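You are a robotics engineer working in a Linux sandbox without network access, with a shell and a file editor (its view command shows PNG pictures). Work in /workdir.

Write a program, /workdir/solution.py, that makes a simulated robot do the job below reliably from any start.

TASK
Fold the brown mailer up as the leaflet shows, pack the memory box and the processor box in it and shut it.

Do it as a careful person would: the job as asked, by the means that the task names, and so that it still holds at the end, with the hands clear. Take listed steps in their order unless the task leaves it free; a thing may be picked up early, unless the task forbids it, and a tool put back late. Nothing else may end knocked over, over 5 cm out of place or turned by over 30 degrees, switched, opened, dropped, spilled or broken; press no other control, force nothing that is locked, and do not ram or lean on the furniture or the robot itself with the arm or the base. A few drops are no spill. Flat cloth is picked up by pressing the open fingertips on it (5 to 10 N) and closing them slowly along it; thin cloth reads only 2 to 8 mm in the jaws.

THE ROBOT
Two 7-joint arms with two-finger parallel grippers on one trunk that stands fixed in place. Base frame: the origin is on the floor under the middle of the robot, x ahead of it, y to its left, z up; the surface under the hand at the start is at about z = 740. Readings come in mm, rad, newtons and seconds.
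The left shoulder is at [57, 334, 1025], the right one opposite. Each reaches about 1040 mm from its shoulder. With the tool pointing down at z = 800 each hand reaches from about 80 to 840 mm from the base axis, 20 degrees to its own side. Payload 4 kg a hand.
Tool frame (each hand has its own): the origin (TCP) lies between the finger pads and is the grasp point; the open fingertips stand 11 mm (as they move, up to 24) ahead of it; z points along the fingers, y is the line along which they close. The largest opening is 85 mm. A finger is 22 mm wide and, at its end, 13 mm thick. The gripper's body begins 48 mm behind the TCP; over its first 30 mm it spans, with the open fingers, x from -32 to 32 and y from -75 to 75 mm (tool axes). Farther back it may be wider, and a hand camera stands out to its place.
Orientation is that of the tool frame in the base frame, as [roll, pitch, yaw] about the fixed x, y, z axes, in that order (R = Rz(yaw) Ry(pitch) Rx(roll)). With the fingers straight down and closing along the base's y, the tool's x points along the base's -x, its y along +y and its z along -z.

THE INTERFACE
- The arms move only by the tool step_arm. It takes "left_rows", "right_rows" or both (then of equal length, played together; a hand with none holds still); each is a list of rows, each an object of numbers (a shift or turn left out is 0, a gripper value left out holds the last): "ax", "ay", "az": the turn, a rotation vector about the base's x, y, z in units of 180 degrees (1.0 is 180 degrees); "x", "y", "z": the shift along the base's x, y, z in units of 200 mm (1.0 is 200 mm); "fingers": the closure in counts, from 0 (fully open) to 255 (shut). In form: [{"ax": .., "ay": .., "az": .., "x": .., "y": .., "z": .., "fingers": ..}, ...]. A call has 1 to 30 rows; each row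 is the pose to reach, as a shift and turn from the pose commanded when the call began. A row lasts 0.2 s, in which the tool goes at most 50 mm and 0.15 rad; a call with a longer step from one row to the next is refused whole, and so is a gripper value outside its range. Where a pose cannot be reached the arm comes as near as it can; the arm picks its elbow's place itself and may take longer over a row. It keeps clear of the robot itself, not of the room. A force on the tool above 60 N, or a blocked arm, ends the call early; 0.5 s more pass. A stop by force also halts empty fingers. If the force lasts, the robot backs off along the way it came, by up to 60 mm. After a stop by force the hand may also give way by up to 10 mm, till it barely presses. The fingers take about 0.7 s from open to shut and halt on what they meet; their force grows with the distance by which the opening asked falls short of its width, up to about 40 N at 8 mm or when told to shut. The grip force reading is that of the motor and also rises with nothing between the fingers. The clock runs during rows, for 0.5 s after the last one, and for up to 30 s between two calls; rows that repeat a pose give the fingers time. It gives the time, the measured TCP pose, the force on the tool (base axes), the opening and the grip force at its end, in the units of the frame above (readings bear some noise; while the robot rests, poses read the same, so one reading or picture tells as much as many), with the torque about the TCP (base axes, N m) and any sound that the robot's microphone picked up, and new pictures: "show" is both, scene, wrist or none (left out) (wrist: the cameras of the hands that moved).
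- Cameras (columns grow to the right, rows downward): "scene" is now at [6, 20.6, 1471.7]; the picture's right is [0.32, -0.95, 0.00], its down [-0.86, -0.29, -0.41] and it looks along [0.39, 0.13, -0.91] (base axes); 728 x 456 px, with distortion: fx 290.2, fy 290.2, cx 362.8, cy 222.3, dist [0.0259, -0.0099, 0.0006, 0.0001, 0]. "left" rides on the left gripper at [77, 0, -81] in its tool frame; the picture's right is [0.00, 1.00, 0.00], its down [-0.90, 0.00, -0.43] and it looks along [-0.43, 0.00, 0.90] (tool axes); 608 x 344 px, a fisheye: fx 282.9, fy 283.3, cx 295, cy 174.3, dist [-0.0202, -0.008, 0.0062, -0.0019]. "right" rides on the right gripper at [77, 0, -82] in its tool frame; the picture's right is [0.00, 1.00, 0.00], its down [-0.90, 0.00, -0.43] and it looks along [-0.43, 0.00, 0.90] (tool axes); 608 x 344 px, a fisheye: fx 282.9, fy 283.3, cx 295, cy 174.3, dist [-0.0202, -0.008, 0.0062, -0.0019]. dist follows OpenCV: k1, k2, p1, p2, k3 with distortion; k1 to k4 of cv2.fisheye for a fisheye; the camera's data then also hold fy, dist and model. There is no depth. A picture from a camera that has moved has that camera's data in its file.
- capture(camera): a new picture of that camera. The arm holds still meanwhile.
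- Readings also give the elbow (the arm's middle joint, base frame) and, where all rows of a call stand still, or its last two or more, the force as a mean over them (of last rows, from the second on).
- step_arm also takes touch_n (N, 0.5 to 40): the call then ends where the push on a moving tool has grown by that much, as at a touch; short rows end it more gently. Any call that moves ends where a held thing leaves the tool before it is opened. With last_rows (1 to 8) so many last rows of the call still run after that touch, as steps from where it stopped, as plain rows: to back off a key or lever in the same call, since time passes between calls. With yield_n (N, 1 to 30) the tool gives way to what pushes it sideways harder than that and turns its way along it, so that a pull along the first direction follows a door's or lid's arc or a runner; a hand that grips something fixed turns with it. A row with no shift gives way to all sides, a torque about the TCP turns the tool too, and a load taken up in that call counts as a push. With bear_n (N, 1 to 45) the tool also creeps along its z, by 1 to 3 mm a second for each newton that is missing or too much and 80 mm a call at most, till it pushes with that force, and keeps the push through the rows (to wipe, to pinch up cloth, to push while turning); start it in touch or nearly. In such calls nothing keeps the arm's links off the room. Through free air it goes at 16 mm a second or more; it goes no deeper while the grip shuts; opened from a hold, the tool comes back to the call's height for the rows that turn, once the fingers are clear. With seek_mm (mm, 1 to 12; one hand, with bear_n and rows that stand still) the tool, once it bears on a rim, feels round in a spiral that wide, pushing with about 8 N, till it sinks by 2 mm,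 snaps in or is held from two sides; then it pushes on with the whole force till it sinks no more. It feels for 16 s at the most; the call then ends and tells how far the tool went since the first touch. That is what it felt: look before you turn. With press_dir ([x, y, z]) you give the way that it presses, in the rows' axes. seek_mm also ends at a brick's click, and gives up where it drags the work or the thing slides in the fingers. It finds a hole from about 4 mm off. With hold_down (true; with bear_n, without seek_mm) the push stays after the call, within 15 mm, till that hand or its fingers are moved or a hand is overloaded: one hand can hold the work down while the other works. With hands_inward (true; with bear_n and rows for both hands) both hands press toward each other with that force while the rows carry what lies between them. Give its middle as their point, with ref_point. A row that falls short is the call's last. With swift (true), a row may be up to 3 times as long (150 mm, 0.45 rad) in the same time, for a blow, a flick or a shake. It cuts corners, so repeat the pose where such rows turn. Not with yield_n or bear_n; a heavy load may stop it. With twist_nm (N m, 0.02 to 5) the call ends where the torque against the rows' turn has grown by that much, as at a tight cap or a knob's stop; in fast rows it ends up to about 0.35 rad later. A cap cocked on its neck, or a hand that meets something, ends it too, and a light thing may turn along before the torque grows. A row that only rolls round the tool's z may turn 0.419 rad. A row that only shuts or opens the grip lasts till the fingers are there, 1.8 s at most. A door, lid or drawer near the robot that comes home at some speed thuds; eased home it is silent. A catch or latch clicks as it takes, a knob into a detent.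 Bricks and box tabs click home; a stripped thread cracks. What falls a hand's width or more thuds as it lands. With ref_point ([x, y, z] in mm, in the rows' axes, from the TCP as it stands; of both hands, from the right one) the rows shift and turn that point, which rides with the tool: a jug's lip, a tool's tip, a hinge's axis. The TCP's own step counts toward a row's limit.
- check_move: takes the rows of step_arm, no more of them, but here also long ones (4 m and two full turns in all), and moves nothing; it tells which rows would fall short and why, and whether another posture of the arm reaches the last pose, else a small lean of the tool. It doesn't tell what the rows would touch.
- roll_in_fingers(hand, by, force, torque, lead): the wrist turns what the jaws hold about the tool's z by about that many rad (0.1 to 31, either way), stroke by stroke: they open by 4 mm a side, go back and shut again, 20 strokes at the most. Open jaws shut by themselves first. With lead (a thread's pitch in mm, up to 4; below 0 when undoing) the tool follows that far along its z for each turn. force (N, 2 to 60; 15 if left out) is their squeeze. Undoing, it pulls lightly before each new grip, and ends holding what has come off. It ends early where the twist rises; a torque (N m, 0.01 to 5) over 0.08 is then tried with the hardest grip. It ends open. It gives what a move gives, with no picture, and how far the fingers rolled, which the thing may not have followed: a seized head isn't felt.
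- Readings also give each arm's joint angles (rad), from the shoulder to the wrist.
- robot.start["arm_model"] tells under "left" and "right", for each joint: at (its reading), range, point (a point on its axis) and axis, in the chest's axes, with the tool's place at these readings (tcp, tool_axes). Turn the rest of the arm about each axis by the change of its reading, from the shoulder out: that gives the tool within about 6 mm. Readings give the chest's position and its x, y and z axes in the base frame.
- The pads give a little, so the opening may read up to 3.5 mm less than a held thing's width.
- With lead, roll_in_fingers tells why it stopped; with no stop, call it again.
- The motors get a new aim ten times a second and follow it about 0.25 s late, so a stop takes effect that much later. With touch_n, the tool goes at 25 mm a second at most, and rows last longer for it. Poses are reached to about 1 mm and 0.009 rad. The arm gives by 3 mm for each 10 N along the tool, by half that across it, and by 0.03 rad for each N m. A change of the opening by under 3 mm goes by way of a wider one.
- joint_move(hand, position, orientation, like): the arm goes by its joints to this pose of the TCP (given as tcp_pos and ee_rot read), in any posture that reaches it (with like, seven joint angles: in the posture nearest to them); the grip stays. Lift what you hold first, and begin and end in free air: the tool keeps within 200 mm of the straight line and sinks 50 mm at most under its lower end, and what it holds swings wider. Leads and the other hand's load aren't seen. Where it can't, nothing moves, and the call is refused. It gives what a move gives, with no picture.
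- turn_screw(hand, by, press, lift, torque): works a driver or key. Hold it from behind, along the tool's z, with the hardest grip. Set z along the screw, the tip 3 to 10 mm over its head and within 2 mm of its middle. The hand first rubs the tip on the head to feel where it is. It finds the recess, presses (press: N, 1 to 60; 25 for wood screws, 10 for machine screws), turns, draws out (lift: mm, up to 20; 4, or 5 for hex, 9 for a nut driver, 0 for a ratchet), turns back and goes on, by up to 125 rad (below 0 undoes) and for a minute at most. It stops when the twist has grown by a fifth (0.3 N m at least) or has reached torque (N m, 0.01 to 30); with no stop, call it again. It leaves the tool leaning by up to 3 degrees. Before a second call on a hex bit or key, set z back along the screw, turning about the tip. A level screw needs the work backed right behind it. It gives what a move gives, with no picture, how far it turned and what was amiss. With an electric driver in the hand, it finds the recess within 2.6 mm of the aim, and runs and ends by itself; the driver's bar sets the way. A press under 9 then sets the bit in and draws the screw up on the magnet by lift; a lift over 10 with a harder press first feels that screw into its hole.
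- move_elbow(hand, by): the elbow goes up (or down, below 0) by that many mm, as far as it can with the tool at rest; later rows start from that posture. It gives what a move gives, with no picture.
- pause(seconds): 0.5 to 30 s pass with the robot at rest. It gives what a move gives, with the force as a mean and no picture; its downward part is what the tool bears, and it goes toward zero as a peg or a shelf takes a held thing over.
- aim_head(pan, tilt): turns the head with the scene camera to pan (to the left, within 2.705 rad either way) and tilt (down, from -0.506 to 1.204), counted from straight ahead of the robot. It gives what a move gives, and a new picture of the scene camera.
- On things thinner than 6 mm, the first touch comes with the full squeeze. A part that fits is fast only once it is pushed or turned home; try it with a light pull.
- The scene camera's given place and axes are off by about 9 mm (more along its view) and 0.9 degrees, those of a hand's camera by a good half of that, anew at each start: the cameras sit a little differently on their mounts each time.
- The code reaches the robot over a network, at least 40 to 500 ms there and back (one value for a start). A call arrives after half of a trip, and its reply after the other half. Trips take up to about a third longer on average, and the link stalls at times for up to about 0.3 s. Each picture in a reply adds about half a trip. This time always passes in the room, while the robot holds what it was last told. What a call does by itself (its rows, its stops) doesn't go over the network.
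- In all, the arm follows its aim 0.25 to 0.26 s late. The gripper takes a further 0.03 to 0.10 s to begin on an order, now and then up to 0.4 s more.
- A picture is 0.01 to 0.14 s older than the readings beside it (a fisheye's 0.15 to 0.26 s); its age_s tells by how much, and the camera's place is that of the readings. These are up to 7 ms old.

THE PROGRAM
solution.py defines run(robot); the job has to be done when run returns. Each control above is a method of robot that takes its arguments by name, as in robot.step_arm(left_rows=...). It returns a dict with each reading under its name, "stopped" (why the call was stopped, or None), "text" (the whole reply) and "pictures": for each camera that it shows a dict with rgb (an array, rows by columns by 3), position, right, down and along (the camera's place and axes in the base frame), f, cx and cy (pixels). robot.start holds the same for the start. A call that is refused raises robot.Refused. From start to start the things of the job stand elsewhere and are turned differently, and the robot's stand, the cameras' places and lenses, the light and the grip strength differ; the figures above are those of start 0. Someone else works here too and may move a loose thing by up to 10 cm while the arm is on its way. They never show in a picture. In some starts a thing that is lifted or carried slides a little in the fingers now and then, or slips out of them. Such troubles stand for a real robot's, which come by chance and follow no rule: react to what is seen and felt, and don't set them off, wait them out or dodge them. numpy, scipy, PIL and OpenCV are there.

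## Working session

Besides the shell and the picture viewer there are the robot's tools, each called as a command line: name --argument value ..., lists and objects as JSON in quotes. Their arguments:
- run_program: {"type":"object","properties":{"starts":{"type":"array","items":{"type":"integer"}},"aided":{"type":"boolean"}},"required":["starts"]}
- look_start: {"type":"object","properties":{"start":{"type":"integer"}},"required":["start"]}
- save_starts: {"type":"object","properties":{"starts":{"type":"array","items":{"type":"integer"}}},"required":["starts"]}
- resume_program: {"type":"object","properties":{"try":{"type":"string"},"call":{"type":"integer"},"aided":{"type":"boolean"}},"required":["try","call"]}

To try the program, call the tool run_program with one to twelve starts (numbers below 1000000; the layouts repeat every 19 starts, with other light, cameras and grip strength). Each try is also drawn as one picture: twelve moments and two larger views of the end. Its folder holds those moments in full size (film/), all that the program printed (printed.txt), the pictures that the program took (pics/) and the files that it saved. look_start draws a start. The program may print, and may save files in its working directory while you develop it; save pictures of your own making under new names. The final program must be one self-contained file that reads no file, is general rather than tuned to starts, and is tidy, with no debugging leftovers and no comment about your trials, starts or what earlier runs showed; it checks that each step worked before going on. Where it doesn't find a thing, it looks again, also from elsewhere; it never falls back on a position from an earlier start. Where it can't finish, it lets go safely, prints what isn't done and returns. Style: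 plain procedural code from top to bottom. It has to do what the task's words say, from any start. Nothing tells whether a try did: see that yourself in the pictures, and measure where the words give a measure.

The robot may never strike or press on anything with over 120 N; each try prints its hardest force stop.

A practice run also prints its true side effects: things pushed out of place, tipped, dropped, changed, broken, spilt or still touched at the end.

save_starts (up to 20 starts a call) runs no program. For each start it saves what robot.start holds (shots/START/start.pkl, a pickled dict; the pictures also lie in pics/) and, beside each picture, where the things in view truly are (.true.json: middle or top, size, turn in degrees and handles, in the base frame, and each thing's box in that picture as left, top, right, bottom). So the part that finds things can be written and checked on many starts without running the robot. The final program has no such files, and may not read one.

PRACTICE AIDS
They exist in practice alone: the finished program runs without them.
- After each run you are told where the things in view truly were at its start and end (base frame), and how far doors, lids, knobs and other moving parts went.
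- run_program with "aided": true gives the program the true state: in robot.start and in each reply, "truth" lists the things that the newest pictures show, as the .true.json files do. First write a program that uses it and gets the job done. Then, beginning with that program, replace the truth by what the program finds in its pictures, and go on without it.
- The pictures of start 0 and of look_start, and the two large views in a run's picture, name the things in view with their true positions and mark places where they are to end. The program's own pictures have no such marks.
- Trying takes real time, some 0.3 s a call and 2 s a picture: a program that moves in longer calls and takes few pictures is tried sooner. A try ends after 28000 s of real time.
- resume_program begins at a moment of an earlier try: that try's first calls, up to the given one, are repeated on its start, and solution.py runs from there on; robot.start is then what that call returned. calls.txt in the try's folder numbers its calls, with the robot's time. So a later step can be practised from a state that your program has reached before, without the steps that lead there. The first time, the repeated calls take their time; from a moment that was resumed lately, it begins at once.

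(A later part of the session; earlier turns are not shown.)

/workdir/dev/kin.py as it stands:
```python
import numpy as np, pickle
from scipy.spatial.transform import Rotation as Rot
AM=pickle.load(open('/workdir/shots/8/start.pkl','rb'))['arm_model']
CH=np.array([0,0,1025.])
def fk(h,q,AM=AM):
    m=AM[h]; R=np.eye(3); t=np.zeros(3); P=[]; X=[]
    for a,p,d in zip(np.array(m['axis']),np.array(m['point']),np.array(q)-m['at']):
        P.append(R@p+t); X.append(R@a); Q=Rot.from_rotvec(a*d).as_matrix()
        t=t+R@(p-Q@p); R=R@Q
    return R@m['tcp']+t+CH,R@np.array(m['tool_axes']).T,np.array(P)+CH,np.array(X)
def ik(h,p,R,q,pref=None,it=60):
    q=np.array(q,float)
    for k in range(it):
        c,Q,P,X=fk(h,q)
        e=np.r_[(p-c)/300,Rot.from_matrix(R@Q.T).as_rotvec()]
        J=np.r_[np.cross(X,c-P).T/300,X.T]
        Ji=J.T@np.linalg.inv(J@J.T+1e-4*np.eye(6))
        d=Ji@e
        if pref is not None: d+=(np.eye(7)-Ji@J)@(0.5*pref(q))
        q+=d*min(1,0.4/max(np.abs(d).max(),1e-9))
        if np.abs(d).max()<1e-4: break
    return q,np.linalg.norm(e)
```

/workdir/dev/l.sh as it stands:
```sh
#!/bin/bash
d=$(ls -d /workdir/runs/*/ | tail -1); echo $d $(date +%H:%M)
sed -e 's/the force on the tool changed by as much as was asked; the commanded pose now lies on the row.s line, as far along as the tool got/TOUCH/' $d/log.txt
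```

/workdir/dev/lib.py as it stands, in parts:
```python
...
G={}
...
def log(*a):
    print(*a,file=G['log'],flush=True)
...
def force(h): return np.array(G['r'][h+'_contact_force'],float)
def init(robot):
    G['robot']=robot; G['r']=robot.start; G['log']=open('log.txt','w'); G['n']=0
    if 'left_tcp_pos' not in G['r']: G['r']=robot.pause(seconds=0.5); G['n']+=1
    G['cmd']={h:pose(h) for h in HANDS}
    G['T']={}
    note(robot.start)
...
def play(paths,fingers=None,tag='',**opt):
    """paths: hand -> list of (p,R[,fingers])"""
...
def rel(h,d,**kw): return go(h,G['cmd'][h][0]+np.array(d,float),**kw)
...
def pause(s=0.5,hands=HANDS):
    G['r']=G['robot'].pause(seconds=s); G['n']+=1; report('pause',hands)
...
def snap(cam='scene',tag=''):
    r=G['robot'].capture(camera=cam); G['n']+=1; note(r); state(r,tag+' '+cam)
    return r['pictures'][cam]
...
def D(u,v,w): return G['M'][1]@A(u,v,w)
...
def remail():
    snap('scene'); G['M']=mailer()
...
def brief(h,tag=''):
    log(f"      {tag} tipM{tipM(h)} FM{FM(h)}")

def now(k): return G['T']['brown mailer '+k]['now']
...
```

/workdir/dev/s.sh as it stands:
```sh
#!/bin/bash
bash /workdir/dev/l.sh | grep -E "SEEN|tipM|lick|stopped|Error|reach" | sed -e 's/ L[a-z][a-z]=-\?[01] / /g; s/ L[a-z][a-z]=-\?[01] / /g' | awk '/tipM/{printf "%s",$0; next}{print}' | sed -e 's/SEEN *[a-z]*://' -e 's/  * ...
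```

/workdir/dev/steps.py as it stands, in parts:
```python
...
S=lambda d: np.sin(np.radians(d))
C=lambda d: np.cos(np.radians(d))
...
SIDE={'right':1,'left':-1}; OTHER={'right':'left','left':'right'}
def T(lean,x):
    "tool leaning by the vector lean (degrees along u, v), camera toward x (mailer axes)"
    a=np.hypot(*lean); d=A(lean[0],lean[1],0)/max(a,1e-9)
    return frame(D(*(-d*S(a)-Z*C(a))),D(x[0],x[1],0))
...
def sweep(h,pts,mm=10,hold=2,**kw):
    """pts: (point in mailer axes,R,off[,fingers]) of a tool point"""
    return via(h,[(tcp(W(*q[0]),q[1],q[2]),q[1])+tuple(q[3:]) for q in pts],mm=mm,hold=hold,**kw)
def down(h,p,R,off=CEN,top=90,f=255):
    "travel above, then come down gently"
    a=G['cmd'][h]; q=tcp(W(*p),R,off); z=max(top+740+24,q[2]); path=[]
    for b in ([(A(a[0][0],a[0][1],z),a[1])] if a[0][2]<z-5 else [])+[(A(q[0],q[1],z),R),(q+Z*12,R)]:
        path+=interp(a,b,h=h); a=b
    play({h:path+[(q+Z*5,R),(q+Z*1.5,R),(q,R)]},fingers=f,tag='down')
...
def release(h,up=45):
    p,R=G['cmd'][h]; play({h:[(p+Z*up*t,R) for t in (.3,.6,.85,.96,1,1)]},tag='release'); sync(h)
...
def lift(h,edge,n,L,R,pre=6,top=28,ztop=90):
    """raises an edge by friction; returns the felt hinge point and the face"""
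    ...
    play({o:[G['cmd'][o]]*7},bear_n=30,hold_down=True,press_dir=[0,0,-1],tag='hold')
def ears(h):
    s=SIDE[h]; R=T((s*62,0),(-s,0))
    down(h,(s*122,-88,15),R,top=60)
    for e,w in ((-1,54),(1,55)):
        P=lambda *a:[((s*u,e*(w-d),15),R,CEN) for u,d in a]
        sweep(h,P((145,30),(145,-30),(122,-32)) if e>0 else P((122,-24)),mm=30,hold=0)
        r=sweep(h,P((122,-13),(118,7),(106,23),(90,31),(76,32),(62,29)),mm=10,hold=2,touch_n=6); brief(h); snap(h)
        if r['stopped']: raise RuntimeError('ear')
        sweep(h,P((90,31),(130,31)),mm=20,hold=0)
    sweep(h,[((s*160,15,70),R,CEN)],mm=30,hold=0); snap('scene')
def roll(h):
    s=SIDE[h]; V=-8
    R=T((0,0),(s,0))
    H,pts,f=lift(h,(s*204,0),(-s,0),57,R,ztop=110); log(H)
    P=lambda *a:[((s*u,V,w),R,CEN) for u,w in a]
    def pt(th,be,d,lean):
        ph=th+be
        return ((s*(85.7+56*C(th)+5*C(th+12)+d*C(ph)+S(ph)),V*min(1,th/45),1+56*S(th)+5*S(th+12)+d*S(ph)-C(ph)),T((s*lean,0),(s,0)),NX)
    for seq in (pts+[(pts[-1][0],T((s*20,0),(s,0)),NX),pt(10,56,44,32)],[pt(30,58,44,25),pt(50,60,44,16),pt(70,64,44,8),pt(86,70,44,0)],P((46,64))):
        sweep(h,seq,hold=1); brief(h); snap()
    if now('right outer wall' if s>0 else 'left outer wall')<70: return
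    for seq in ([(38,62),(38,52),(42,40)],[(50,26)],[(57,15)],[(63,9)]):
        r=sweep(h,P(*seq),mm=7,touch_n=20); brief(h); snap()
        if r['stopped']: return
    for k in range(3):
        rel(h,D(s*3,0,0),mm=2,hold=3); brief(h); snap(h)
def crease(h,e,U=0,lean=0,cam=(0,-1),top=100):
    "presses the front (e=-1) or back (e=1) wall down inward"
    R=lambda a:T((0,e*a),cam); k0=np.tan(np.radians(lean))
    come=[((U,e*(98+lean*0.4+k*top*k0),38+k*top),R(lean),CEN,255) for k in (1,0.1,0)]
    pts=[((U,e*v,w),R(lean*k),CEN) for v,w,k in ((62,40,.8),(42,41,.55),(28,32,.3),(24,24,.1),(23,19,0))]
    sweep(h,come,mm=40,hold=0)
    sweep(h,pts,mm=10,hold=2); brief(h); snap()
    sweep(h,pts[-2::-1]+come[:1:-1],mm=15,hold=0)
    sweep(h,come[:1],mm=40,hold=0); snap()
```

resume_program --try "036_start10" --call 81 --aided true

```text
start 10: the program crashed; ended at 212 s after 8 calls; force stops 0; side effects: mailer right side is still touched; picture: runs/038_start10/film.png
truly, at the start (base frame, mm): brown mailer middle [455.0, -89.0, 741.0], turned 176.0 degrees; memory box middle [321.0, 141.0, 748.0], turned -135.0 degrees; brown mailer inside top [454.0, -93.0, 742.0], turned 176.0 degrees; processor box middle [457.0, 129.0, 748.0], turned -18.0 degrees; key switch middle [439.0, 274.0, 756.0], turned -90.0 degrees; key switch middle [439.0, 316.0, 756.0], turned -90.0 degrees; small knob middle [483.0, 402.0, 748.0], turned -90.0 degrees; key switch middle [395.0, 274.0, 756.0], turned -90.0 degrees; key switch middle [395.0, 316.0, 756.0], turned -90.0 degrees; rubber stamp middle [635.0, 115.0, 779.0], turned -100.0 degrees; leaflet middle [737.0, 460.0, 873.0], turned -90.0 degrees; switch holder middle [373.0, 295.0, 747.0], turned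 -90.0 degrees; small knob middle [483.0, 460.0, 748.0], turned -90.0 degrees; brown mailer lid middle [444.0, -245.0, 741.0], turned to -0.0 degrees (shut 90.0, open 0.0); key switch middle [351.0, 274.0, 756.0], turned -90.0 degrees; key switch middle [351.0, 316.0, 756.0], turned -90.0 degrees
truly, at the end (base frame, mm): brown mailer middle [325.0, -161.0, 741.0], turned -91.0 degrees; memory box middle [321.0, 141.0, 748.0], turned -135.0 degrees; brown mailer inside top [329.0, -161.0, 742.0], turned -91.0 degrees; processor box middle [457.0, 129.0, 748.0], turned -18.0 degrees; brown mailer right wall top middle [323.0, -306.0, 741.0], turned to 2.3 degrees (shut 90.0, open 0.0); brown mailer right outer wall middle [323.0, -275.0, 741.0], turned to -0.2 degrees (shut 90.0, open 0.0); brown mailer right inner wall middle [322.0, -335.0, 742.0], turned to -0.0 degrees (shut 90.0, open 0.0); brown mailer right front ear middle [286.0, -250.0, 772.0], turned to 73.3 degrees (shut 90.0, open 0.0); brown mailer right back ear middle [363.0, -252.0, 773.0], turned to 74.4 degrees (shut 90.0, open 0.0); brown mailer left front ear middle [266.0, -55.0, 765.0], turned to -9.7 degrees (shut 90.0, open 0.0); brown mailer left wall top middle [328.0, -17.0, 741.0], turned to 1.2 degrees (shut 90.0, open 0.0); brown mailer left outer wall middle [328.0, -47.0, 741.0], turned to 0.0 degrees (shut 90.0, open 0.0); brown mailer left inner wall middle [329.0, 12.0, 742.0], turned to 0.0 degrees (shut 90.0, open 0.0); brown mailer right lid wing middle [409.0, -261.0, 842.0], turned to 0.2 degrees (shut 90.0, open 0.0); brown mailer front wall middle [267.0, -160.0, 768.0], turned to 74.1 degrees (shut 90.0, open 0.0); brown mailer left back ear middle [387.0, -57.0, 766.0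], turned to -0.8 degrees (shut 90.0, open 0.0)
truly, parts that move: brown mailer lid turns from 90 (shut) to 0 (open) degrees: -0 at the start, -0 to 0.7 on the way, 0.7 at the end; brown mailer back wall turns from 90 (shut) to 0 (open) degrees: 70.7 at the start, 70.7 to 70.7 on the way, 70.7 at the end; brown mailer front wall turns from 90 (shut) to 0 (open) degrees: 74.1 at the start, 74.1 to 74.1 on the way, 74.1 at the end; brown mailer left outer wall turns from 90 (shut) to 0 (open) degrees: 0 at the start, 0 to 0 on the way, 0 at the end; brown mailer right inner wall turns from 90 (shut) to 0 (open) degrees: -0 at the start, -0 to -0 on the way, -0 at the end; brown mailer left back ear turns from 90 (shut) to 0 (open) degrees: -0.8 at the start, -0.8 to -0.8 on the way, -0.8 at the end; brown mailer right wall top turns from 90 (shut) to 0 (open) degrees: -0 at the start, -0 to 2.3 on the way, 2.3 at the end; brown mailer left front ear turns from 90 (shut) to 0 (open) degrees: -9.7 at the start, -9.7 to -9.7 on the way, -9.7 at the end
Traceback (most recent call last):
  File "solution.py", line 9, in run
    ears('left')
    ~~~~^^^^^^^^
  File "/workdir/dev/steps.py", line 89, in ears
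    down(h,(s*122,-88,15),R,top=60)
    ~~~~^^^^^^^^^^^^^^^^^^^^^^^^^^^
  File "/workdir/dev/steps.py", line 22, in down
    play({h:path+[(q+Z*5,R),(q+Z*1.5,R),(q,R)]},fingers=f,tag='down')
    ~~~~^^^^^^^^^^^^^^^^^^^^^^^^^^^^^^^^^^^^^^^^^^^^^^^^^^^^^^^^^^^^^
  File "/workdir/dev/lib.py", line 95, in play
    if not G.get('lax'): raise RuntimeError('reach: '+extra(r))
                         ^^^^^^^^^^^^^^^^^^^^^^^^^^^^^^^^^^^^^^
RuntimeError: reach: left hand out of reach, approached as far as the arm can: row 20 (row 20: joint 4 at its end (1 is at the shoulder); short by 5.0 mm and 0.122 rad)
```

```bash
cd /workdir && bash dev/l.sh
```

```text
/workdir/runs/038_start10/ 11:12
[1] SEEN  scene: ([326.0, -162.0, 741.0], -91.0, 0) F=74 B=71 Lfe=-10 Lbe=-1 Low=0 Lwt=1 Rfe=73 Rbe=74 Row=0 Rwt=-0 Riw=-0 Rwg=0
[2] 194.5 release L p[ 326.6 -120.7  799.4] e[ -2.2   0.1 -12.9] a[0.7 0.3 0.2] F[-0.4  0.2  0.4] g20.0 
[3] 195.9  L p[327.1 -29.7 889.4] e[0.5 1.  0. ] a[0.6 0.3 0.2] F[ 0.5 -1.2  0.7] g20.0 
[4] 201.7 down R p[ 312.6 -303.5  874.8] e[ 0.9 -0.3  0.8] a[-0.1 -0.2 -0.1] F[0.5 0.  0.7] g0.0 
[5] 203.9 down R p[ 310.1 -299.3  772.6] e[ 1.5 -0.9 -0.5] a[0.1 0.1 0.1] F[ 0.5  0.7 -0.2] g0.0 
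[6] 206.0 hold R p[ 310.  -299.8  767. ] e[0. 0. 0.] a[0. 0. 0.] F[ 3.4 -0.3 35.2] g0.0 
[7] SEEN  scene: ([325.0, -161.0, 741.0], -91.0, 0) F=74 Lfe=-10 Lbe=-1 Low=0 Lwt=1 Liw=0 Lwg=1 Rfe=73 Rbe=74 Row=-0 Rwt=2 Riw=-0 Rwg=0
[8] 211.9 down L p[268.3 -20.5 841.4] e[19.1 -2.5 10.1] a[ 6.3 27.5 19.3] F[0.4 0.  0.2] g0.0 left hand out of reach, approached as far as the arm can: row 20 (row 20: joint 4 at its end (1 is at the shoulder); short by 5.0 mm and 0.122 rad)
```

```bash
cd /workdir && python3 - <<'E'
import re
s=open('dev/steps.py').read()
a=s.index('def ears(h):'); b=s.index('def roll(h):')
s=s[:a]+'''def ears(h):
    s=SIDE[h]; R=lambda az:T((s*62*C(az),62*S(az)),(-s*C(az),-S(az)))
    down(h,(s*122,-88,15),R(20),top=60)
    for e,w in ((-1,54),(1,55)):
        P=lambda *a:[((s*u,e*(w-d),15),R(20*np.clip((20-d)/45,0,1)*(e<0)),CEN) for u,d in a]
        sweep(h,P((145,30),(145,-30),(122,-32)) if e>0 else P((122,-24)),mm=30,hold=0)
        r=sweep(h,P((122,-13),(118,7),(106,23),(90,31),(76,32),(62,29)),mm=10,hold=2,touch_n=6); brief(h); snap(h)
        if r['stopped']: raise RuntimeError('ear')
        sweep(h,P((90,31),(130,31)),mm=20,hold=0)
    sweep(h,[((s*160,15,70),R(0),CEN)],mm=30,hold=0); snap('scene')
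'''+s[b:]
open('dev/steps.py','w').write(s)
E
```

```text
(no output)
```

resume_program --try "036_start10" --call 81 --aided true

```text
start 10: the program ran to its end; ended at 255 s after 35 calls; force stops 0; side effects: mailer left front ear is still touched; mailer left back ear is still touched; mailer right side is still touched; picture: runs/039_start10/film.png
truly, at the start (base frame, mm): brown mailer middle [455.0, -89.0, 741.0], turned 176.0 degrees; memory box middle [321.0, 141.0, 748.0], turned -135.0 degrees; brown mailer inside top [454.0, -93.0, 742.0], turned 176.0 degrees; processor box middle [457.0, 129.0, 748.0], turned -18.0 degrees; key switch middle [439.0, 274.0, 756.0], turned -90.0 degrees; key switch middle [439.0, 316.0, 756.0], turned -90.0 degrees; small knob middle [483.0, 402.0, 748.0], turned -90.0 degrees; key switch middle [395.0, 274.0, 756.0], turned -90.0 degrees; key switch middle [395.0, 316.0, 756.0], turned -90.0 degrees; rubber stamp middle [635.0, 115.0, 779.0], turned -100.0 degrees; leaflet middle [737.0, 460.0, 873.0], turned -90.0 degrees; switch holder middle [373.0, 295.0, 747.0], turned -90.0 degrees; small knob middle [483.0, 460.0, 748.0], turned -90.0 degrees; brown mailer lid middle [444.0, -245.0, 741.0], turned to -0.0 degrees (shut 90.0, open 0.0); key switch middle [351.0, 274.0, 756.0], turned -90.0 degrees; key switch middle [351.0, 316.0, 756.0], turned -90.0 degrees
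truly, at the end (base frame, mm): brown mailer middle [325.0, -161.0, 741.0], turned -91.0 degrees; memory box middle [321.0, 141.0, 748.0], turned -135.0 degrees; brown mailer inside top [329.0, -162.0, 742.0], turned -91.0 degrees; processor box middle [457.0, 129.0, 748.0], turned -18.0 degrees; brown mailer right wall top middle [322.0, -306.0, 741.0], turned to 2.4 degrees (shut 90.0, open 0.0); brown mailer right outer wall middle [323.0, -275.0, 741.0], turned to -0.2 degrees (shut 90.0, open 0.0); brown mailer right inner wall middle [322.0, -335.0, 742.0], turned to -0.0 degrees (shut 90.0, open 0.0); brown mailer right front ear middle [293.0, -251.0, 768.0], turned to 73.3 degrees (shut 90.0, open 0.0); brown mailer left front ear middle [297.0, -73.0, 768.0], turned to 78.0 degrees (shut 90.0, open 0.0); brown mailer left back ear middle [363.0, -73.0, 771.0], turned to 74.9 degrees (shut 90.0, open 0.0); brown mailer right back ear middle [359.0, -252.0, 771.0], turned to 74.4 degrees (shut 90.0, open 0.0); brown mailer left outer wall middle [328.0, -48.0, 741.0], turned to 0.0 degrees (shut 90.0, open 0.0); brown mailer left lid wing middle [400.0, -65.0, 846.0], turned to -0.2 degrees (shut 90.0, open 0.0); brown mailer left wall top middle [328.0, -17.0, 741.0], turned to 1.2 degrees (shut 90.0, open 0.0); brown mailer left inner wall middle [329.0, 12.0, 742.0], turned to 0.0 degrees (shut 90.0, open 0.0); brown mailer front wall middle [274.0, -160.0, 769.0], turned to 89.3 degrees (shut 90.0, open 0.0)
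truly, parts that move: brown mailer lid turns from 90 (shut) to 0 (open) degrees: -0 at the start, -0 to 0.7 on the way, 0.7 at the end; brown mailer back wall turns from 90 (shut) to 0 (open) degrees: 70.7 at the start, 70.7 to 74.3 on the way, 74.3 at the end; brown mailer front wall turns from 90 (shut) to 0 (open) degrees: 74.1 at the start, 74.1 to 92.1 on the way, 89.3 at the end; brown mailer left outer wall turns from 90 (shut) to 0 (open) degrees: 0 at the start, 0 to 0 on the way, 0 at the end; brown mailer right inner wall turns from 90 (shut) to 0 (open) degrees: -0 at the start, -0 to -0 on the way, -0 at the end; brown mailer left back ear turns from 90 (shut) to 0 (open) degrees: -0.8 at the start, -0.8 to 140 on the way, 74.9 at the end; brown mailer right wall top turns from 90 (shut) to 0 (open) degrees: -0 at the start, -0 to 2.4 on the way, 2.4 at the end; brown mailer left front ear turns from 90 (shut) to 0 (open) degrees: -9.7 at the start, -9.7 to 142.3 on the way, 78 at the end
```

```bash
cd /workdir && bash dev/l.sh | tail -n +8
```

```text
[7] SEEN  scene: ([325.0, -162.0, 741.0], -91.0, 0) F=74 Lfe=-10 Lbe=-1 Low=0 Lwt=1 Liw=0 Lwg=1 Rfe=73 Rbe=74 Row=-0 Rwt=2 Riw=-0 Rwg=0
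[8] 212.1 down L p[260.9 -18.8 834.4] e[ 0.9  1.9 -0.4] a[-0.6 -0.   0.6] F[-0.1 -0.1 -0.1] g0.1 
[9] 214.7 down L p[248.5 -17.5 764.8] e[ 1.8  1.3 -1.4] a[-0.6  0.4  0.3] F[-0.5 -1.   0.1] g0.1 
[10] 215.6  L p[256.  -18.9 765.8] e[-0.6 -0.  -0.4] a[-0.6  0.3  0.4] F[-0.7  0.5 -0.1] g0.1 
[11] 220.2  L p[301.8 -77.8 766.9] e[0.3 0.7 0.7] a[-0.8  0.3  0.3] F[0.9 0.3 0.5] g0.1 
       tipM[-62.5 -24.6  16. ] FM[-0.3  0.9  0.5]
[12] SEEN  left: ([325.0, -162.0, 741.0], -91.0, 0) F=78 B=71 Lfe=142 Lbe=-1 Low=0 Lwt=1 Liw=0 Rfe=73 Rbe=74 Row=-0 Rwt=2 Riw=-0 Rwg=0
[13] 222.0  L p[303.8  -8.5 767.4] e[-0.8  2.   1.2] a[-0.8  0.3  0.5] F[-0.3 -1.2  0.1] g0.1 
[14] 223.7  L p[413.6 -18.5 767.9] e[-0.9  1.9  1.7] a[-0.7  0.3  0.3] F[-0.1  0.   0.2] g0.1 
[15] 228.9  L p[351.1 -79.6 766.9] e[-1.3 -0.2  0.7] a[-0.8  0.3  0.3] F[-0.8  0.9  0. ] g0.1 
       tipM[-61.6  24.7  16. ] FM[-0.9 -0.8  0. ]
[16] SEEN  left: ([325.0, -161.0, 741.0], -91.0, 0) F=75 B=74 Lfe=74 Lbe=140 Low=0 Lwt=1 Liw=0 Lwg=1 Rfe=73 Rbe=74 Row=-0 Rwt=2 Riw=-0
[17] 230.7  L p[351.3 -12.6 766.3] e[-0.3 -1.3  0.1] a[-0.8  0.3  0.3] F[-0.5 -0.1  0.6] g0.1 
[18] 232.1  L p[344.2  18.  822.3] e[ 1.  -0.8  1.1] a[-0.8  0.3  0.3] F[ 0.4 -0.2 -0.4] g0.1 
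[19] SEEN  scene: ([325.0, -161.0, 741.0], -91.0, 0) Lfe=74 Lbe=73 Low=0 Lwt=1 Liw=0 Lwg=1 Rfe=73 Rbe=74 Row=-0 Rwt=2 Riw=-0 Rwg=0
[20] SEEN  scene: ([325.0, -161.0, 741.0], -91.0, 0) Lfe=74 Lbe=73 Low=0 Lwt=1 Liw=0 Lwg=1 Rfe=73 Rbe=74 Row=-0 Rwt=2 Riw=-0 Rwg=0
[21] 238.1 down L p[328.5 -61.2 863.5] e[ 0.1 -0.6 -0.5] a[0.8 0.1 0.3] F[0.6 0.5 0.3] g85.4 
[22] 240.2 down L p[326.2 -70.6 816.7] e[-0.4 -0.1  0. ] a[0.7 0.2 0.3] F[ 0.2  0.1 -0.6] g85.4 
[23] SEEN  left: ([325.0, -161.0, 741.0], -91.0, 0) F=75 Lfe=74 Lbe=73 Low=0 Lwt=1 Liw=0 Lwg=1 Rfe=73 Rbe=74 Row=-0 Rwt=2 Riw=-0
[24] 242.5 touch L p[326.1 -70.4 808.7] e[-0.2  0.2  0. ] a[0.7 0.1 0.3] F[-0.6  1.1  0.2] g85.4 stopped in row 8 (left hand): TOUCH
       tipM[-87.6  -0.5  45. ] FM[-1.1 -0.6  0.2]
[25] SEEN  left: ([325.0, -161.0, 741.0], -91.0, 0) F=75 Lfe=74 Lbe=70 Low=0 Lwt=1 Liw=0 Lwg=1 Rfe=73 Rbe=74 Row=-0 Rwt=2 Riw=-0
[26] 244.1  L p[326.6 -70.5 808.2] e[0.3 0.1 1.5] a[ 0.6 -0.1  0.3] F[-0.2  1.   2.7] g85.4 
       tipM[-87.4   0.1  44.5] FM[-1.  -0.2  2.7]
[27] 250.1 grip L p[327.8 -70.8 810.4] e[ 1.5 -0.2  3.7] a[ 0.3 -0.1  0.4] F[-0.3  1.5  8.7] g76.4 
       tipM[-87.    1.3  46.7] FM[-1.5 -0.3  8.7]
[28] SEEN  scene: ([325.0, -161.0, 741.0], -91.0, 0) F=81 Lfe=76 Lbe=72 Low=0 Lwt=1 Liw=0 Lwg=-0 Rfe=73 Rbe=74 Row=-0 Rwt=2 Riw=-0
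[29] 251.9 grip L p[328.6 -71.  811.9] e[ 2.3 -0.4  5.2] a[ 0.1 -0.4  0.3] F[ 0.9  0.8 11.4] g65.9 
       tipM[-86.8   2.2  48.2] FM[-0.8  0.9 11.4]
[30] SEEN  scene: ([325.0, -161.0, 741.0], -91.0, 0) F=89 Lfe=78 Lbe=75 Low=0 Lwt=1 Liw=0 Lwg=-7 Rfe=73 Rbe=74 Row=-0 Rwt=2 Riw=-0
[31] 253.7 grip L p[327.7 -71.  813.2] e[ 1.4 -0.4  6.5] a[ 0.2 -0.3  0.3] F[-1.8  1.9 13.5] g55.8 
       tipM[-86.8   1.3  49.5] FM[-1.9 -1.8 13.5]
[32] SEEN  scene: ([325.0, -161.0, 741.0], -91.0, 0) F=92 Lfe=79 Lbe=76 Low=0 Lwt=1 Liw=0 Lwg=-8 Rfe=73 Rbe=74 Row=-0 Rwt=2 Riw=-0
[33] 255.0 grip L p[324.1 -70.6 814.6] e[0. 0. 0.] a[0. 0. 0.] F[-0.9  1.4  2.2] g45.8 stopped in row 2 (left hand): the held thing left the tool; the commanded pose is now the measured one
       tipM[-87.2  -2.7  50.9] FM[-1.4 -0.9  2.2]
[34] SEEN  scene: ([325.0, -161.0, 741.0], -91.0, 0) F=92 Lfe=78 Lbe=74 Low=0 Lwt=1 Liw=0 Lwg=-0 Rfe=73 Rbe=74 Row=-0 Rwt=2 Riw=-0
[35] SEEN  left: ([325.0, -161.0, 741.0], -91.0, 0) F=92 Lfe=78 Lbe=75 Low=0 Lwt=1 Liw=0 Lwg=-0 Rfe=73 Rbe=74 Row=-0 Rwt=2 Riw=-0
```

```bash
cd /workdir && ls runs/039_start10/pics | tail -20 && cat dev/m.py && python3 dev/m.py -c 2 -s 1.2 '*left*' 
```

```text
131_left.json
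131_left.png
135_scene.json
135_scene.png
136_scene.json
136_scene.png
139_left.json
139_left.png
141_left.json
141_left.png
145_scene.json
145_scene.png
147_scene.json
147_scene.png
149_scene.json
149_scene.png
151_scene.json
151_scene.png
152_left.json
152_left.png
#!/usr/bin/env python3
"""montage: m.py [run] [-c cols] [-s scale] [-crop l,t,r,b] patterns..."""
import sys,glob,os
from PIL import Image, ImageDraw
a=sys.argv[1:]; cols=2; sc=1; crop=None; run=sorted(glob.glob('/workdir/runs/*/'))[-1]; pats=[]; out='/workdir/tmp/a.png'
while a:
    x=a.pop(0)
    if x=='-c': cols=int(a.pop(0))
    elif x=='-s': sc=float(a.pop(0))
    elif x=='-o': out='/workdir/tmp/'+a.pop(0)+'.png'
    elif x=='-r': run=glob.glob('/workdir/runs/*'+a.pop(0)+'_*/')[0]
    elif x=='-crop': crop=tuple(int(v) for v in a.pop(0).split(','))
    else: pats.append(x)
fs=[]
for p in pats: fs+=sorted(glob.glob(run+'pics/*'+p+'*.png')) if '/' not in p else sorted(glob.glob(run+p+'*.png'))
fs=[f for f in fs if '/000_' not in f]
ims=[]
for f in fs:
    im=Image.open(f).convert('RGB')
    if crop: im=im.crop(crop)
    im=im.resize((int(im.width*sc),int(im.height*sc)),Image.LANCZOS); ImageDraw.Draw(im).text((3,3),os.path.basename(f),fill=(255,255,0)); ims.append(im)
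w=max(i.width for i in ims); h=max(i.height for i in ims); cols=min(cols,len(ims))
M=Image.new('RGB',(w*cols,h*((len(ims)+cols-1)//cols)))
for k,i in enumerate(ims): M.paste(i,((k%cols)*w,(k//cols)*h))
M.save(out); print([os.path.basename(f) for f in fs],M.size)
['127_left.png', '131_left.png', '139_left.png', '141_left.png', '152_left.png'] (1458, 1236)
```

View /workdir/tmp/a.png

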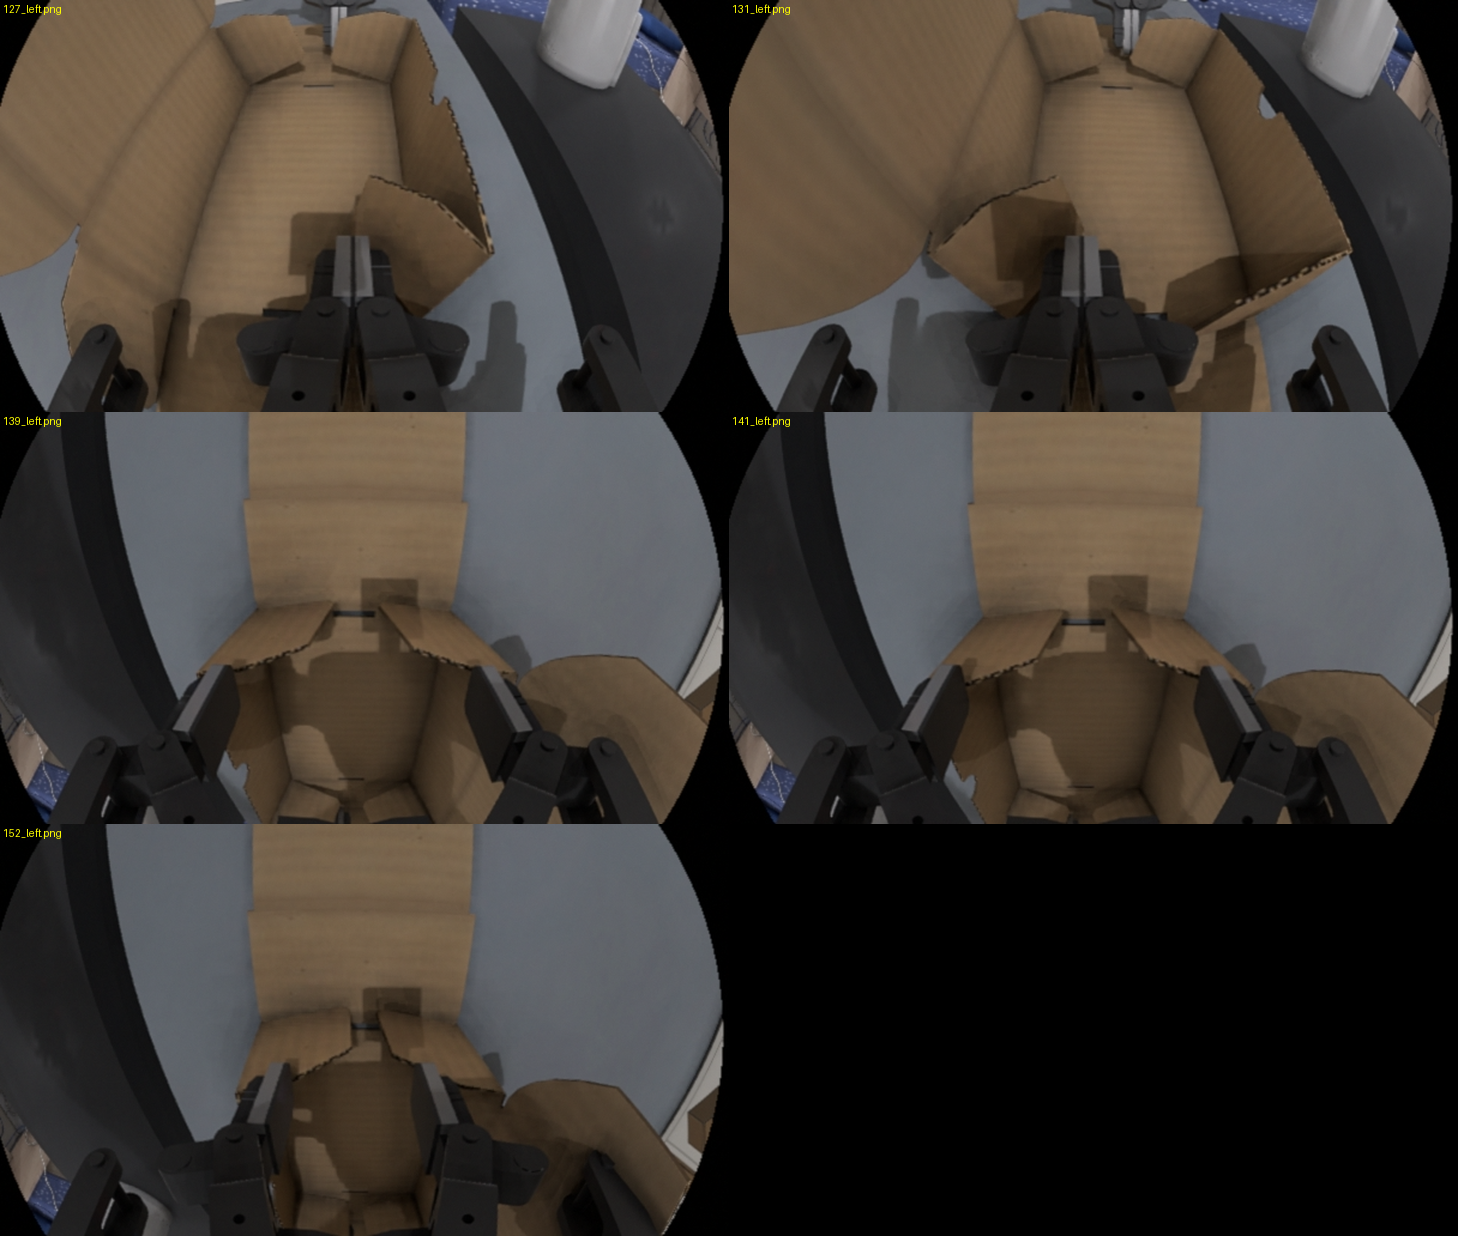

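```bash
cd /workdir && cat >> dev/steps.py <<'E'
def fork(h,lean=80):
    "lays the open fingers on this side's two ears and draws the walls upright"
    s=SIDE[h]; R=T((s*lean,0),(-s,0)); OP=(-11,0,10.8)
    down(h,(s*80,0,65),R,OP,top=70,f=0)
    rel(h,[0,0,-16],mm=2,touch_n=4,tag='touch'); brief(h)
    rel(h,[0,0,-3],mm=2,hold=2); brief(h); snap(h)
    p=G['cmd'][h][0]
    for k,f in enumerate((30,60,90,110)):
        play({h:[(p+D(s*1.2*(k+1),0,-1.2*(k+1)),R,f)]*3}); brief(h); snap('scene')
    play({h:[G['cmd'][h]]*7},bear_n=38,hold_down=True,press_dir=[0,0,-1],tag='hold')
    snap(h)
E
cat > solution.py <<'E'
import sys; sys.path.insert(0,'/workdir/dev')
from steps import *
def run(robot):
    init(robot); remail()
    fork('left')
E
grep -n "" runs/039_start10/calls.txt | tail -37 | cut -c1-110 | sed -n '17,24p'
```

```text
96:96 228.9 s step_arm
97:97 229.0 s capture
98:98 230.7 s step_arm
99:99 232.1 s step_arm
100:100 232.2 s capture
101:101 232.4 s capture
102:102 238.1 s step_arm
103:103 240.2 s step_arm
```

resume_program --try "039_start10" --call 101 --aided true

```text
start 10: the program ran to its end; ended at 247 s after 15 calls; force stops 0; side effects: mailer left front ear is still touched; mailer left back ear is still touched; mailer right side is still touched; picture: runs/040_start10/film.png
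truly, at the start (base frame, mm): brown mailer middle [455.0, -89.0, 741.0], turned 176.0 degrees; memory box middle [321.0, 141.0, 748.0], turned -135.0 degrees; brown mailer inside top [454.0, -93.0, 742.0], turned 176.0 degrees; processor box middle [457.0, 129.0, 748.0], turned -18.0 degrees; key switch middle [439.0, 274.0, 756.0], turned -90.0 degrees; key switch middle [439.0, 316.0, 756.0], turned -90.0 degrees; small knob middle [483.0, 402.0, 748.0], turned -90.0 degrees; key switch middle [395.0, 274.0, 756.0], turned -90.0 degrees; key switch middle [395.0, 316.0, 756.0], turned -90.0 degrees; rubber stamp middle [635.0, 115.0, 779.0], turned -100.0 degrees; leaflet middle [737.0, 460.0, 873.0], turned -90.0 degrees; switch holder middle [373.0, 295.0, 747.0], turned -90.0 degrees; small knob middle [483.0, 460.0, 748.0], turned -90.0 degrees; brown mailer lid middle [444.0, -245.0, 741.0], turned to -0.0 degrees (shut 90.0, open 0.0); key switch middle [351.0, 274.0, 756.0], turned -90.0 degrees; key switch middle [351.0, 316.0, 756.0], turned -90.0 degrees
truly, at the end (base frame, mm): brown mailer middle [325.0, -161.0, 741.0], turned -91.0 degrees; memory box middle [321.0, 141.0, 748.0], turned -135.0 degrees; brown mailer inside top [329.0, -162.0, 742.0], turned -91.0 degrees; processor box middle [457.0, 129.0, 748.0], turned -18.0 degrees; brown mailer right wall top middle [322.0, -306.0, 741.0], turned to 2.4 degrees (shut 90.0, open 0.0); brown mailer right outer wall middle [323.0, -275.0, 741.0], turned to -0.2 degrees (shut 90.0, open 0.0); brown mailer right inner wall middle [322.0, -335.0, 742.0], turned to -0.0 degrees (shut 90.0, open 0.0); brown mailer left front ear middle [299.0, -74.0, 766.0], turned to 82.0 degrees (shut 90.0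, open 0.0); brown mailer left back ear middle [356.0, -75.0, 767.0], turned to 79.5 degrees (shut 90.0, open 0.0); brown mailer right front ear middle [295.0, -251.0, 767.0], turned to 73.3 degrees (shut 90.0, open 0.0); brown mailer right back ear middle [353.0, -251.0, 767.0], turned to 74.4 degrees (shut 90.0, open 0.0); brown mailer left outer wall middle [328.0, -48.0, 741.0], turned to 0.1 degrees (shut 90.0, open 0.0); brown mailer left lid wing middle [375.0, -64.0, 848.0], turned to 1.0 degrees (shut 90.0, open 0.0); brown mailer left inner wall middle [329.0, 12.0, 742.0], turned to 0.0 degrees (shut 90.0, open 0.0); brown mailer right lid wing middle [372.0, -261.0, 848.0], turned to 0.2 degrees (shut 90.0, open 0.0); brown mailer front wall middle [275.0, -160.0, 769.0], turned to 92.1 degrees (shut 90.0, open 0.0)
truly, parts that move: brown mailer lid turns from 90 (shut) to 0 (open) degrees: -0 at the start, -0 to 0.7 on the way, 0.7 at the end; brown mailer back wall turns from 90 (shut) to 0 (open) degrees: 70.7 at the start, 70.7 to 74.4 on the way, 74.4 at the end; brown mailer front wall turns from 90 (shut) to 0 (open) degrees: 74.1 at the start, 74.1 to 92.1 on the way, 92.1 at the end; brown mailer left outer wall turns from 90 (shut) to 0 (open) degrees: 0 at the start, 0 to 0.1 on the way, 0.1 at the end; brown mailer right inner wall turns from 90 (shut) to 0 (open) degrees: -0 at the start, -0 to -0 on the way, -0 at the end; brown mailer left back ear turns from 90 (shut) to 0 (open) degrees: -0.8 at the start, -0.8 to 141.1 on the way, 79.5 at the end; brown mailer right wall top turns from 90 (shut) to 0 (open) degrees: -0 at the start, -0 to 2.4 on the way, 2.4 at the end; brown mailer left front ear turns from 90 (shut) to 0 (open) degrees: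 -9.7 at the start, -9.7 to 142.5 on the way, 82 at the end
```

```bash
cd /workdir && bash dev/l.sh; python3 dev/m.py -c 2 -s 1.2 '*left*'
```

```text
/workdir/runs/040_start10/ 11:21
[1] SEEN  scene: ([325.0, -161.0, 741.0], -91.0, 0) Lfe=74 Lbe=73 Low=0 Lwt=1 Liw=0 Lwg=1 Rfe=73 Rbe=74 Row=-0 Rwt=2 Riw=-0 Rwg=0
[2] 235.2 down L p[323.2 -71.9 817.1] e[-3.3  0.4 -0.6] a[ 0.3 -0.1  0.2] F[-0.4  0.2  0.4] g85.2 
[3] 237.3 touch L p[324.  -71.5 809.1] e[-0.2  0.5  0. ] a[ 0.2 -0.2  0.2] F[ 0.4 -0.2 -0.1] g85.2 stopped in row 8 (left hand): TOUCH
       tipM[-65.9  -2.5  64.9] FM[ 0.2  0.4 -0.1]
[4] 238.8  L p[325.  -70.7 808.7] e[0.8 1.3 2.6] a[ 0.1 -0.3  0.2] F[0.7 0.  3.9] g85.2 
       tipM[-66.8  -1.5  64.5] FM[-0.   0.7  3.9]
[5] SEEN  left: ([325.0, -161.0, 741.0], -91.0, 0) F=75 Lfe=71 Lbe=70 Low=0 Lwt=1 Liw=0 Lwg=1 Rfe=73 Rbe=74 Row=-0 Rwt=2 Riw=-0
[6] 240.2  L p[325.2 -69.6 808.6] e[1.  1.2 3.7] a[-0.2 -0.5  0.1] F[1.  0.5 7.9] g75.1 
       tipM[-67.8  -1.3  64.5] FM[-0.5  1.   7.9]
[7] SEEN  scene: ([325.0, -161.0, 741.0], -91.0, 0) F=80 Lfe=77 Lbe=74 Low=0 Lwt=1 Liw=0 Lwg=1 Rfe=73 Rbe=74 Row=-0 Rwt=2 Riw=-0
[8] 241.6  L p[324.8 -68.4 807.8] e[0.6 1.2 4.1] a[-0.2 -0.2  0.1] F[-1.2 -1.1  9. ] g65.1 
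       tipM[-69.   -1.8  63.7] FM[ 1.1 -1.2  9. ]
[9] SEEN  scene: ([325.0, -161.0, 741.0], -91.0, 0) F=84 Lfe=80 Lbe=77 Low=0 Lwt=1 Liw=0 Lwg=1 Rfe=73 Rbe=74 Row=-0 Rwt=2 Riw=-0
[10] 243.0  L p[325.  -67.2 807. ] e[0.7 1.2 4.5] a[-0.2 -0.2  0.2] F[ 0.8 -0.5 10.6] g55.2 
       tipM[-70.2  -1.5  62.9] FM[ 0.5  0.8 10.6]
[11] SEEN  scene: ([325.0, -161.0, 741.0], -91.0, 0) F=90 Lfe=82 Lbe=79 Low=0 Lwt=1 Liw=0 Lwg=1 Rfe=73 Rbe=74 Row=-0 Rwt=2 Riw=-0
[12] 244.3  L p[323.8 -66.5 806.3] e[-0.5  0.7  5. ] a[-0.3  0.1  0.1] F[ 0.2 -0.2 11.2] g46.7 
       tipM[-70.9  -2.8  62.3] FM[ 0.2  0.2 11.2]
[13] SEEN  scene: ([325.0, -161.0, 741.0], -91.0, 0) Lfe=82 Lbe=79 Low=0 Lwt=1 Liw=0 Lwg=1 Rfe=73 Rbe=74 Row=-0 Rwt=2 Riw=-0 Rwg=0
[14] 246.6 hold L p[323.5 -65.9 805. ] e[0. 0. 0.] a[0. 0. 0.] F[-0.6  1.3 38.1] g46.7 
[15] SEEN  left: ([325.0, -161.0, 741.0], -91.0, 0) Lfe=82 Lbe=80 Low=0 Lwt=1 Liw=0 Lwg=1 Rfe=73 Rbe=74 Row=-0 Rwt=2 Riw=-0 Rwg=0
['142_left.png', '152_left.png'] (1458, 412)
```

View /workdir/tmp/a.png

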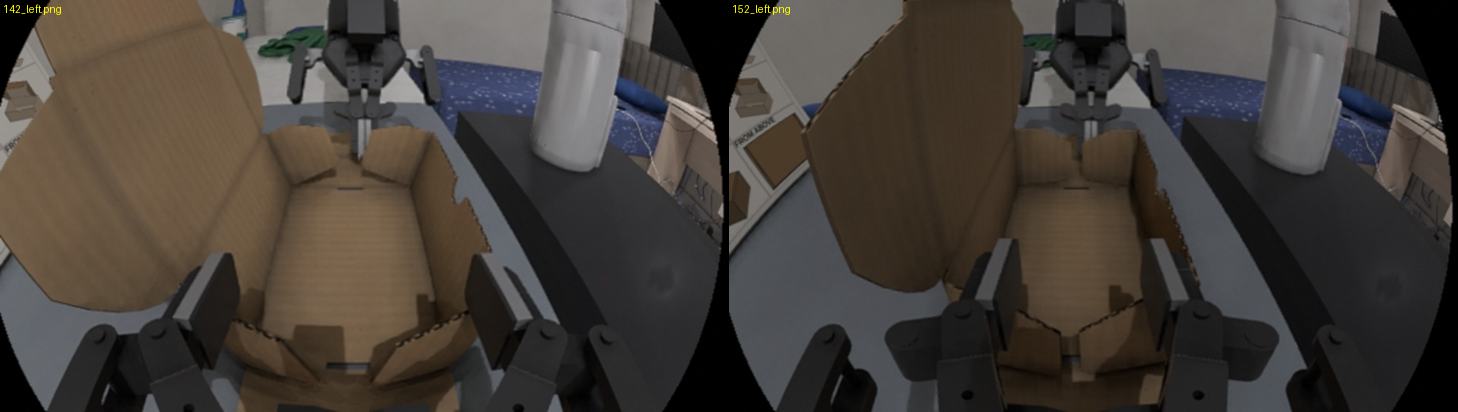

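```bash
cd /workdir && python3 - <<'E'
s=open('dev/steps.py').read()
a=s.index('def roll(h):'); b=s.index('def crease(')
s=s[:a]+'''def roll(h):
    s=SIDE[h]; V=-6
    Q=lambda a,b=-5:T((s*a,b),(s,0))
    H,pts,f=lift(h,(s*204,0),(-s,0),57,Q(0,0),ztop=110); log(H)
    P=lambda *a:[((s*u,V,w),Q(l),CEN) for u,w,l in a]
    def pt(th,be,d,lean):
        ph=th+be
        return ((s*(85.7+56*C(th)+5*C(th+12)+d*C(ph)+S(ph)),V*min(1,th/45),1+56*S(th)+5*S(th+12)+d*S(ph)-C(ph)),Q(lean,-5*min(1,th/45)),NX)
    for seq in (pts+[(pts[-1][0],Q(20,0),NX),pt(10,56,44,32)],[pt(30,58,44,25),pt(50,60,44,16),pt(70,64,44,8),pt(86,70,44,0)],P((46,64,0))):
        sweep(h,seq,hold=1); brief(h); snap()
    if now('right outer wall' if s>0 else 'left outer wall')<70: return
    for seq in ([(38,62,0),(38,52,0),(42,40,0)],[(50,26,-4)],[(57,17,-9)],[(63,12,-12)],[(67,11,-14)]):
        r=sweep(h,P(*seq),mm=7); brief(h); snap(OTHER[h])
        if np.linalg.norm(force(h))>20: return
    for k in range(4):
        rel(h,D(s*2.5,0,0),mm=2,hold=3); brief(h); snap(OTHER[h])
        if np.linalg.norm(force(h))>12: return
'''+s[b:]
open('dev/steps.py','w').write(s)
E
cat > solution.py <<'E'
import sys; sys.path.insert(0,'/workdir/dev')
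from steps import *
def run(robot):
    init(robot); remail()
    release('right'); rel('right',[0,-50,30]); remail()
    roll('right')
    pause()
E
tail -2 runs/040_start10/calls.txt
```

```text
115 246.6 s step_arm
116 246.7 s capture
```

resume_program --try "040_start10" --call 116 --aided true

```text
start 10: the program ran to its end; ended at 270 s after 16 calls; force stops 0; side effects: mailer left front ear is still touched; mailer left back ear is still touched; picture: runs/041_start10/film.png
truly, at the start (base frame, mm): brown mailer middle [455.0, -89.0, 741.0], turned 176.0 degrees; memory box middle [321.0, 141.0, 748.0], turned -135.0 degrees; brown mailer inside top [454.0, -93.0, 742.0], turned 176.0 degrees; processor box middle [457.0, 129.0, 748.0], turned -18.0 degrees; key switch middle [439.0, 274.0, 756.0], turned -90.0 degrees; key switch middle [439.0, 316.0, 756.0], turned -90.0 degrees; small knob middle [483.0, 402.0, 748.0], turned -90.0 degrees; key switch middle [395.0, 274.0, 756.0], turned -90.0 degrees; key switch middle [395.0, 316.0, 756.0], turned -90.0 degrees; rubber stamp middle [635.0, 115.0, 779.0], turned -100.0 degrees; leaflet middle [737.0, 460.0, 873.0], turned -90.0 degrees; switch holder middle [373.0, 295.0, 747.0], turned -90.0 degrees; small knob middle [483.0, 460.0, 748.0], turned -90.0 degrees; brown mailer lid middle [444.0, -245.0, 741.0], turned to -0.0 degrees (shut 90.0, open 0.0); key switch middle [351.0, 274.0, 756.0], turned -90.0 degrees; key switch middle [351.0, 316.0, 756.0], turned -90.0 degrees
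truly, at the end (base frame, mm): brown mailer middle [325.0, -161.0, 741.0], turned -91.0 degrees; memory box middle [321.0, 141.0, 748.0], turned -135.0 degrees; brown mailer inside top [329.0, -161.0, 742.0], turned -91.0 degrees; processor box middle [457.0, 129.0, 748.0], turned -18.0 degrees; brown mailer left front ear middle [299.0, -74.0, 766.0], turned to 82.2 degrees (shut 90.0, open 0.0); brown mailer left back ear middle [355.0, -75.0, 766.0], turned to 80.7 degrees (shut 90.0, open 0.0); brown mailer left lid wing middle [373.0, -64.0, 848.0], turned to 1.0 degrees (shut 90.0, open 0.0); brown mailer left outer wall middle [327.0, -47.0, 741.0], turned to 0.1 degrees (shut 90.0, open 0.0); brown mailer lid middle [372.0, -162.0, 847.0], turned to 0.7 degrees (shut 90.0, open 0.0); brown mailer right lid wing middle [370.0, -260.0, 848.0], turned to 0.2 degrees (shut 90.0, open 0.0); brown mailer right front ear middle [295.0, -250.0, 767.0], turned to 73.3 degrees (shut 90.0, open 0.0); brown mailer right back ear middle [352.0, -251.0, 767.0], turned to 74.4 degrees (shut 90.0, open 0.0); brown mailer front wall middle [275.0, -160.0, 769.0], turned to 92.1 degrees (shut 90.0, open 0.0); brown mailer back wall middle [375.0, -162.0, 769.0], turned to 92.1 degrees (shut 90.0, open 0.0); brown mailer left inner wall middle [329.0, 13.0, 742.0], turned to 0.0 degrees (shut 90.0, open 0.0); brown mailer right outer wall middle [323.0, -275.0, 741.0], turned to 0.1 degrees (shut 90.0, open 0.0)
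truly, parts that move: brown mailer lid turns from 90 (shut) to 0 (open) degrees: -0 at the start, -0 to 0.7 on the way, 0.7 at the end; brown mailer right wall top turns from 90 (shut) to 0 (open) degrees: 2.4 at the start, 1.1 to 13.5 on the way, 13.5 at the end; brown mailer right outer wall turns from 90 (shut) to 0 (open) degrees: -0.2 at the start, -0.2 to 1 on the way, 0.1 at the end; brown mailer right inner wall turns from 90 (shut) to 0 (open) degrees: -0 at the start, -0 to 53.2 on the way, 53.2 at the end; brown mailer right front ear turns from 90 (shut) to 0 (open) degrees: 73.3 at the start, 73.3 to 73.3 on the way, 73.3 at the end; brown mailer right back ear turns from 90 (shut) to 0 (open) degrees: 74.4 at the start, 74.4 to 74.4 on the way, 74.4 at the end; brown mailer left inner wall turns from 90 (shut) to 0 (open) degrees: 0 at the start, 0 to 0 on the way, 0 at the end; brown mailer left wall top turns from 90 (shut) to 0 (open) degrees: 1.2 at the start, 1.2 to 1.2 on the way, 1.2 at the end
```

```bash
cd /workdir && bash dev/s.sh; bash dev/l.sh | tail -1; python3 dev/m.py -c 3 -s 1.6 -crop 150,20,450,250 '*left*'
```

```text
[1] ([325.0, -161.0, 741.0], -91.0, 0) F=92 Lfe=82 Lbe=80 Rfe=73 Rbe=74 Row=-0 Rwt=2 Riw=-0 Rwg=0
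[4] ([325.0, -162.0, 741.0], -91.0, 0) F=92 B=92 Lfe=82 Lbe=80 Row=-0 Rwt=1 Riw=-0 Rwg=0
[6] 254.4 table R p[ 320.8 -384.3 764.3] e[-0.5 0.4 0. ] a[-0.5 -0. -0.6] F[-0.4 0.5 0.3] g0.0 stopped in row 4 (right hand): TOUCH
 tipM[213.6 0.8 0. ] FM[3.6 0.2 0.6] tipM[213.4 0.3 0.9] FM[11.4 -0.1 -0.2] tipM[206.9 0.3 25.9] FM[11.7 0. 5.3] tipM[174.1 -2.3 45.7] FM[ 0.7 0. -0.6][11] ([325.0, -161.0, 742.0], -91.0, 1) F=92 Lfe=82 Lbe=80 Rfe=73 Rbe=74 Row=1 Rwt=14 Riw=53 Rwg=0
 tipM[61.5 -5.4 81.7] FM[-1. -0.2 -0.6][13] ([325.0, -161.0, 741.0], -91.0, 0) F=92 B=92 Tk=-4 Lfe=82 Lbe=81 Rfe=73 Rbe=74 Rwg=0
 tipM[45.7 -6.5 64.4] FM[ 0.3 -0.7 0.2][15] ([325.0, -161.0, 741.0], -91.0, 0) F=92 B=92 Lfe=82 Lbe=81 Rfe=73 Rbe=74 Row=0 Rwg=0
[16] 270.1 pause L p[322.6 -66.7 804.7] e[-0.7 -0.5 -0.2] a[-0.   0.1 -0.1] F[ 0.5  0.7 38.3] g47.4 R p[ 315.7 -207.6  828.4] e[-0.1  0.   0.3] a[-0.2 -0.  -0.6] F[0.1 0.6 0.5] g0.0 
['155_left.png'] (480, 368)
```

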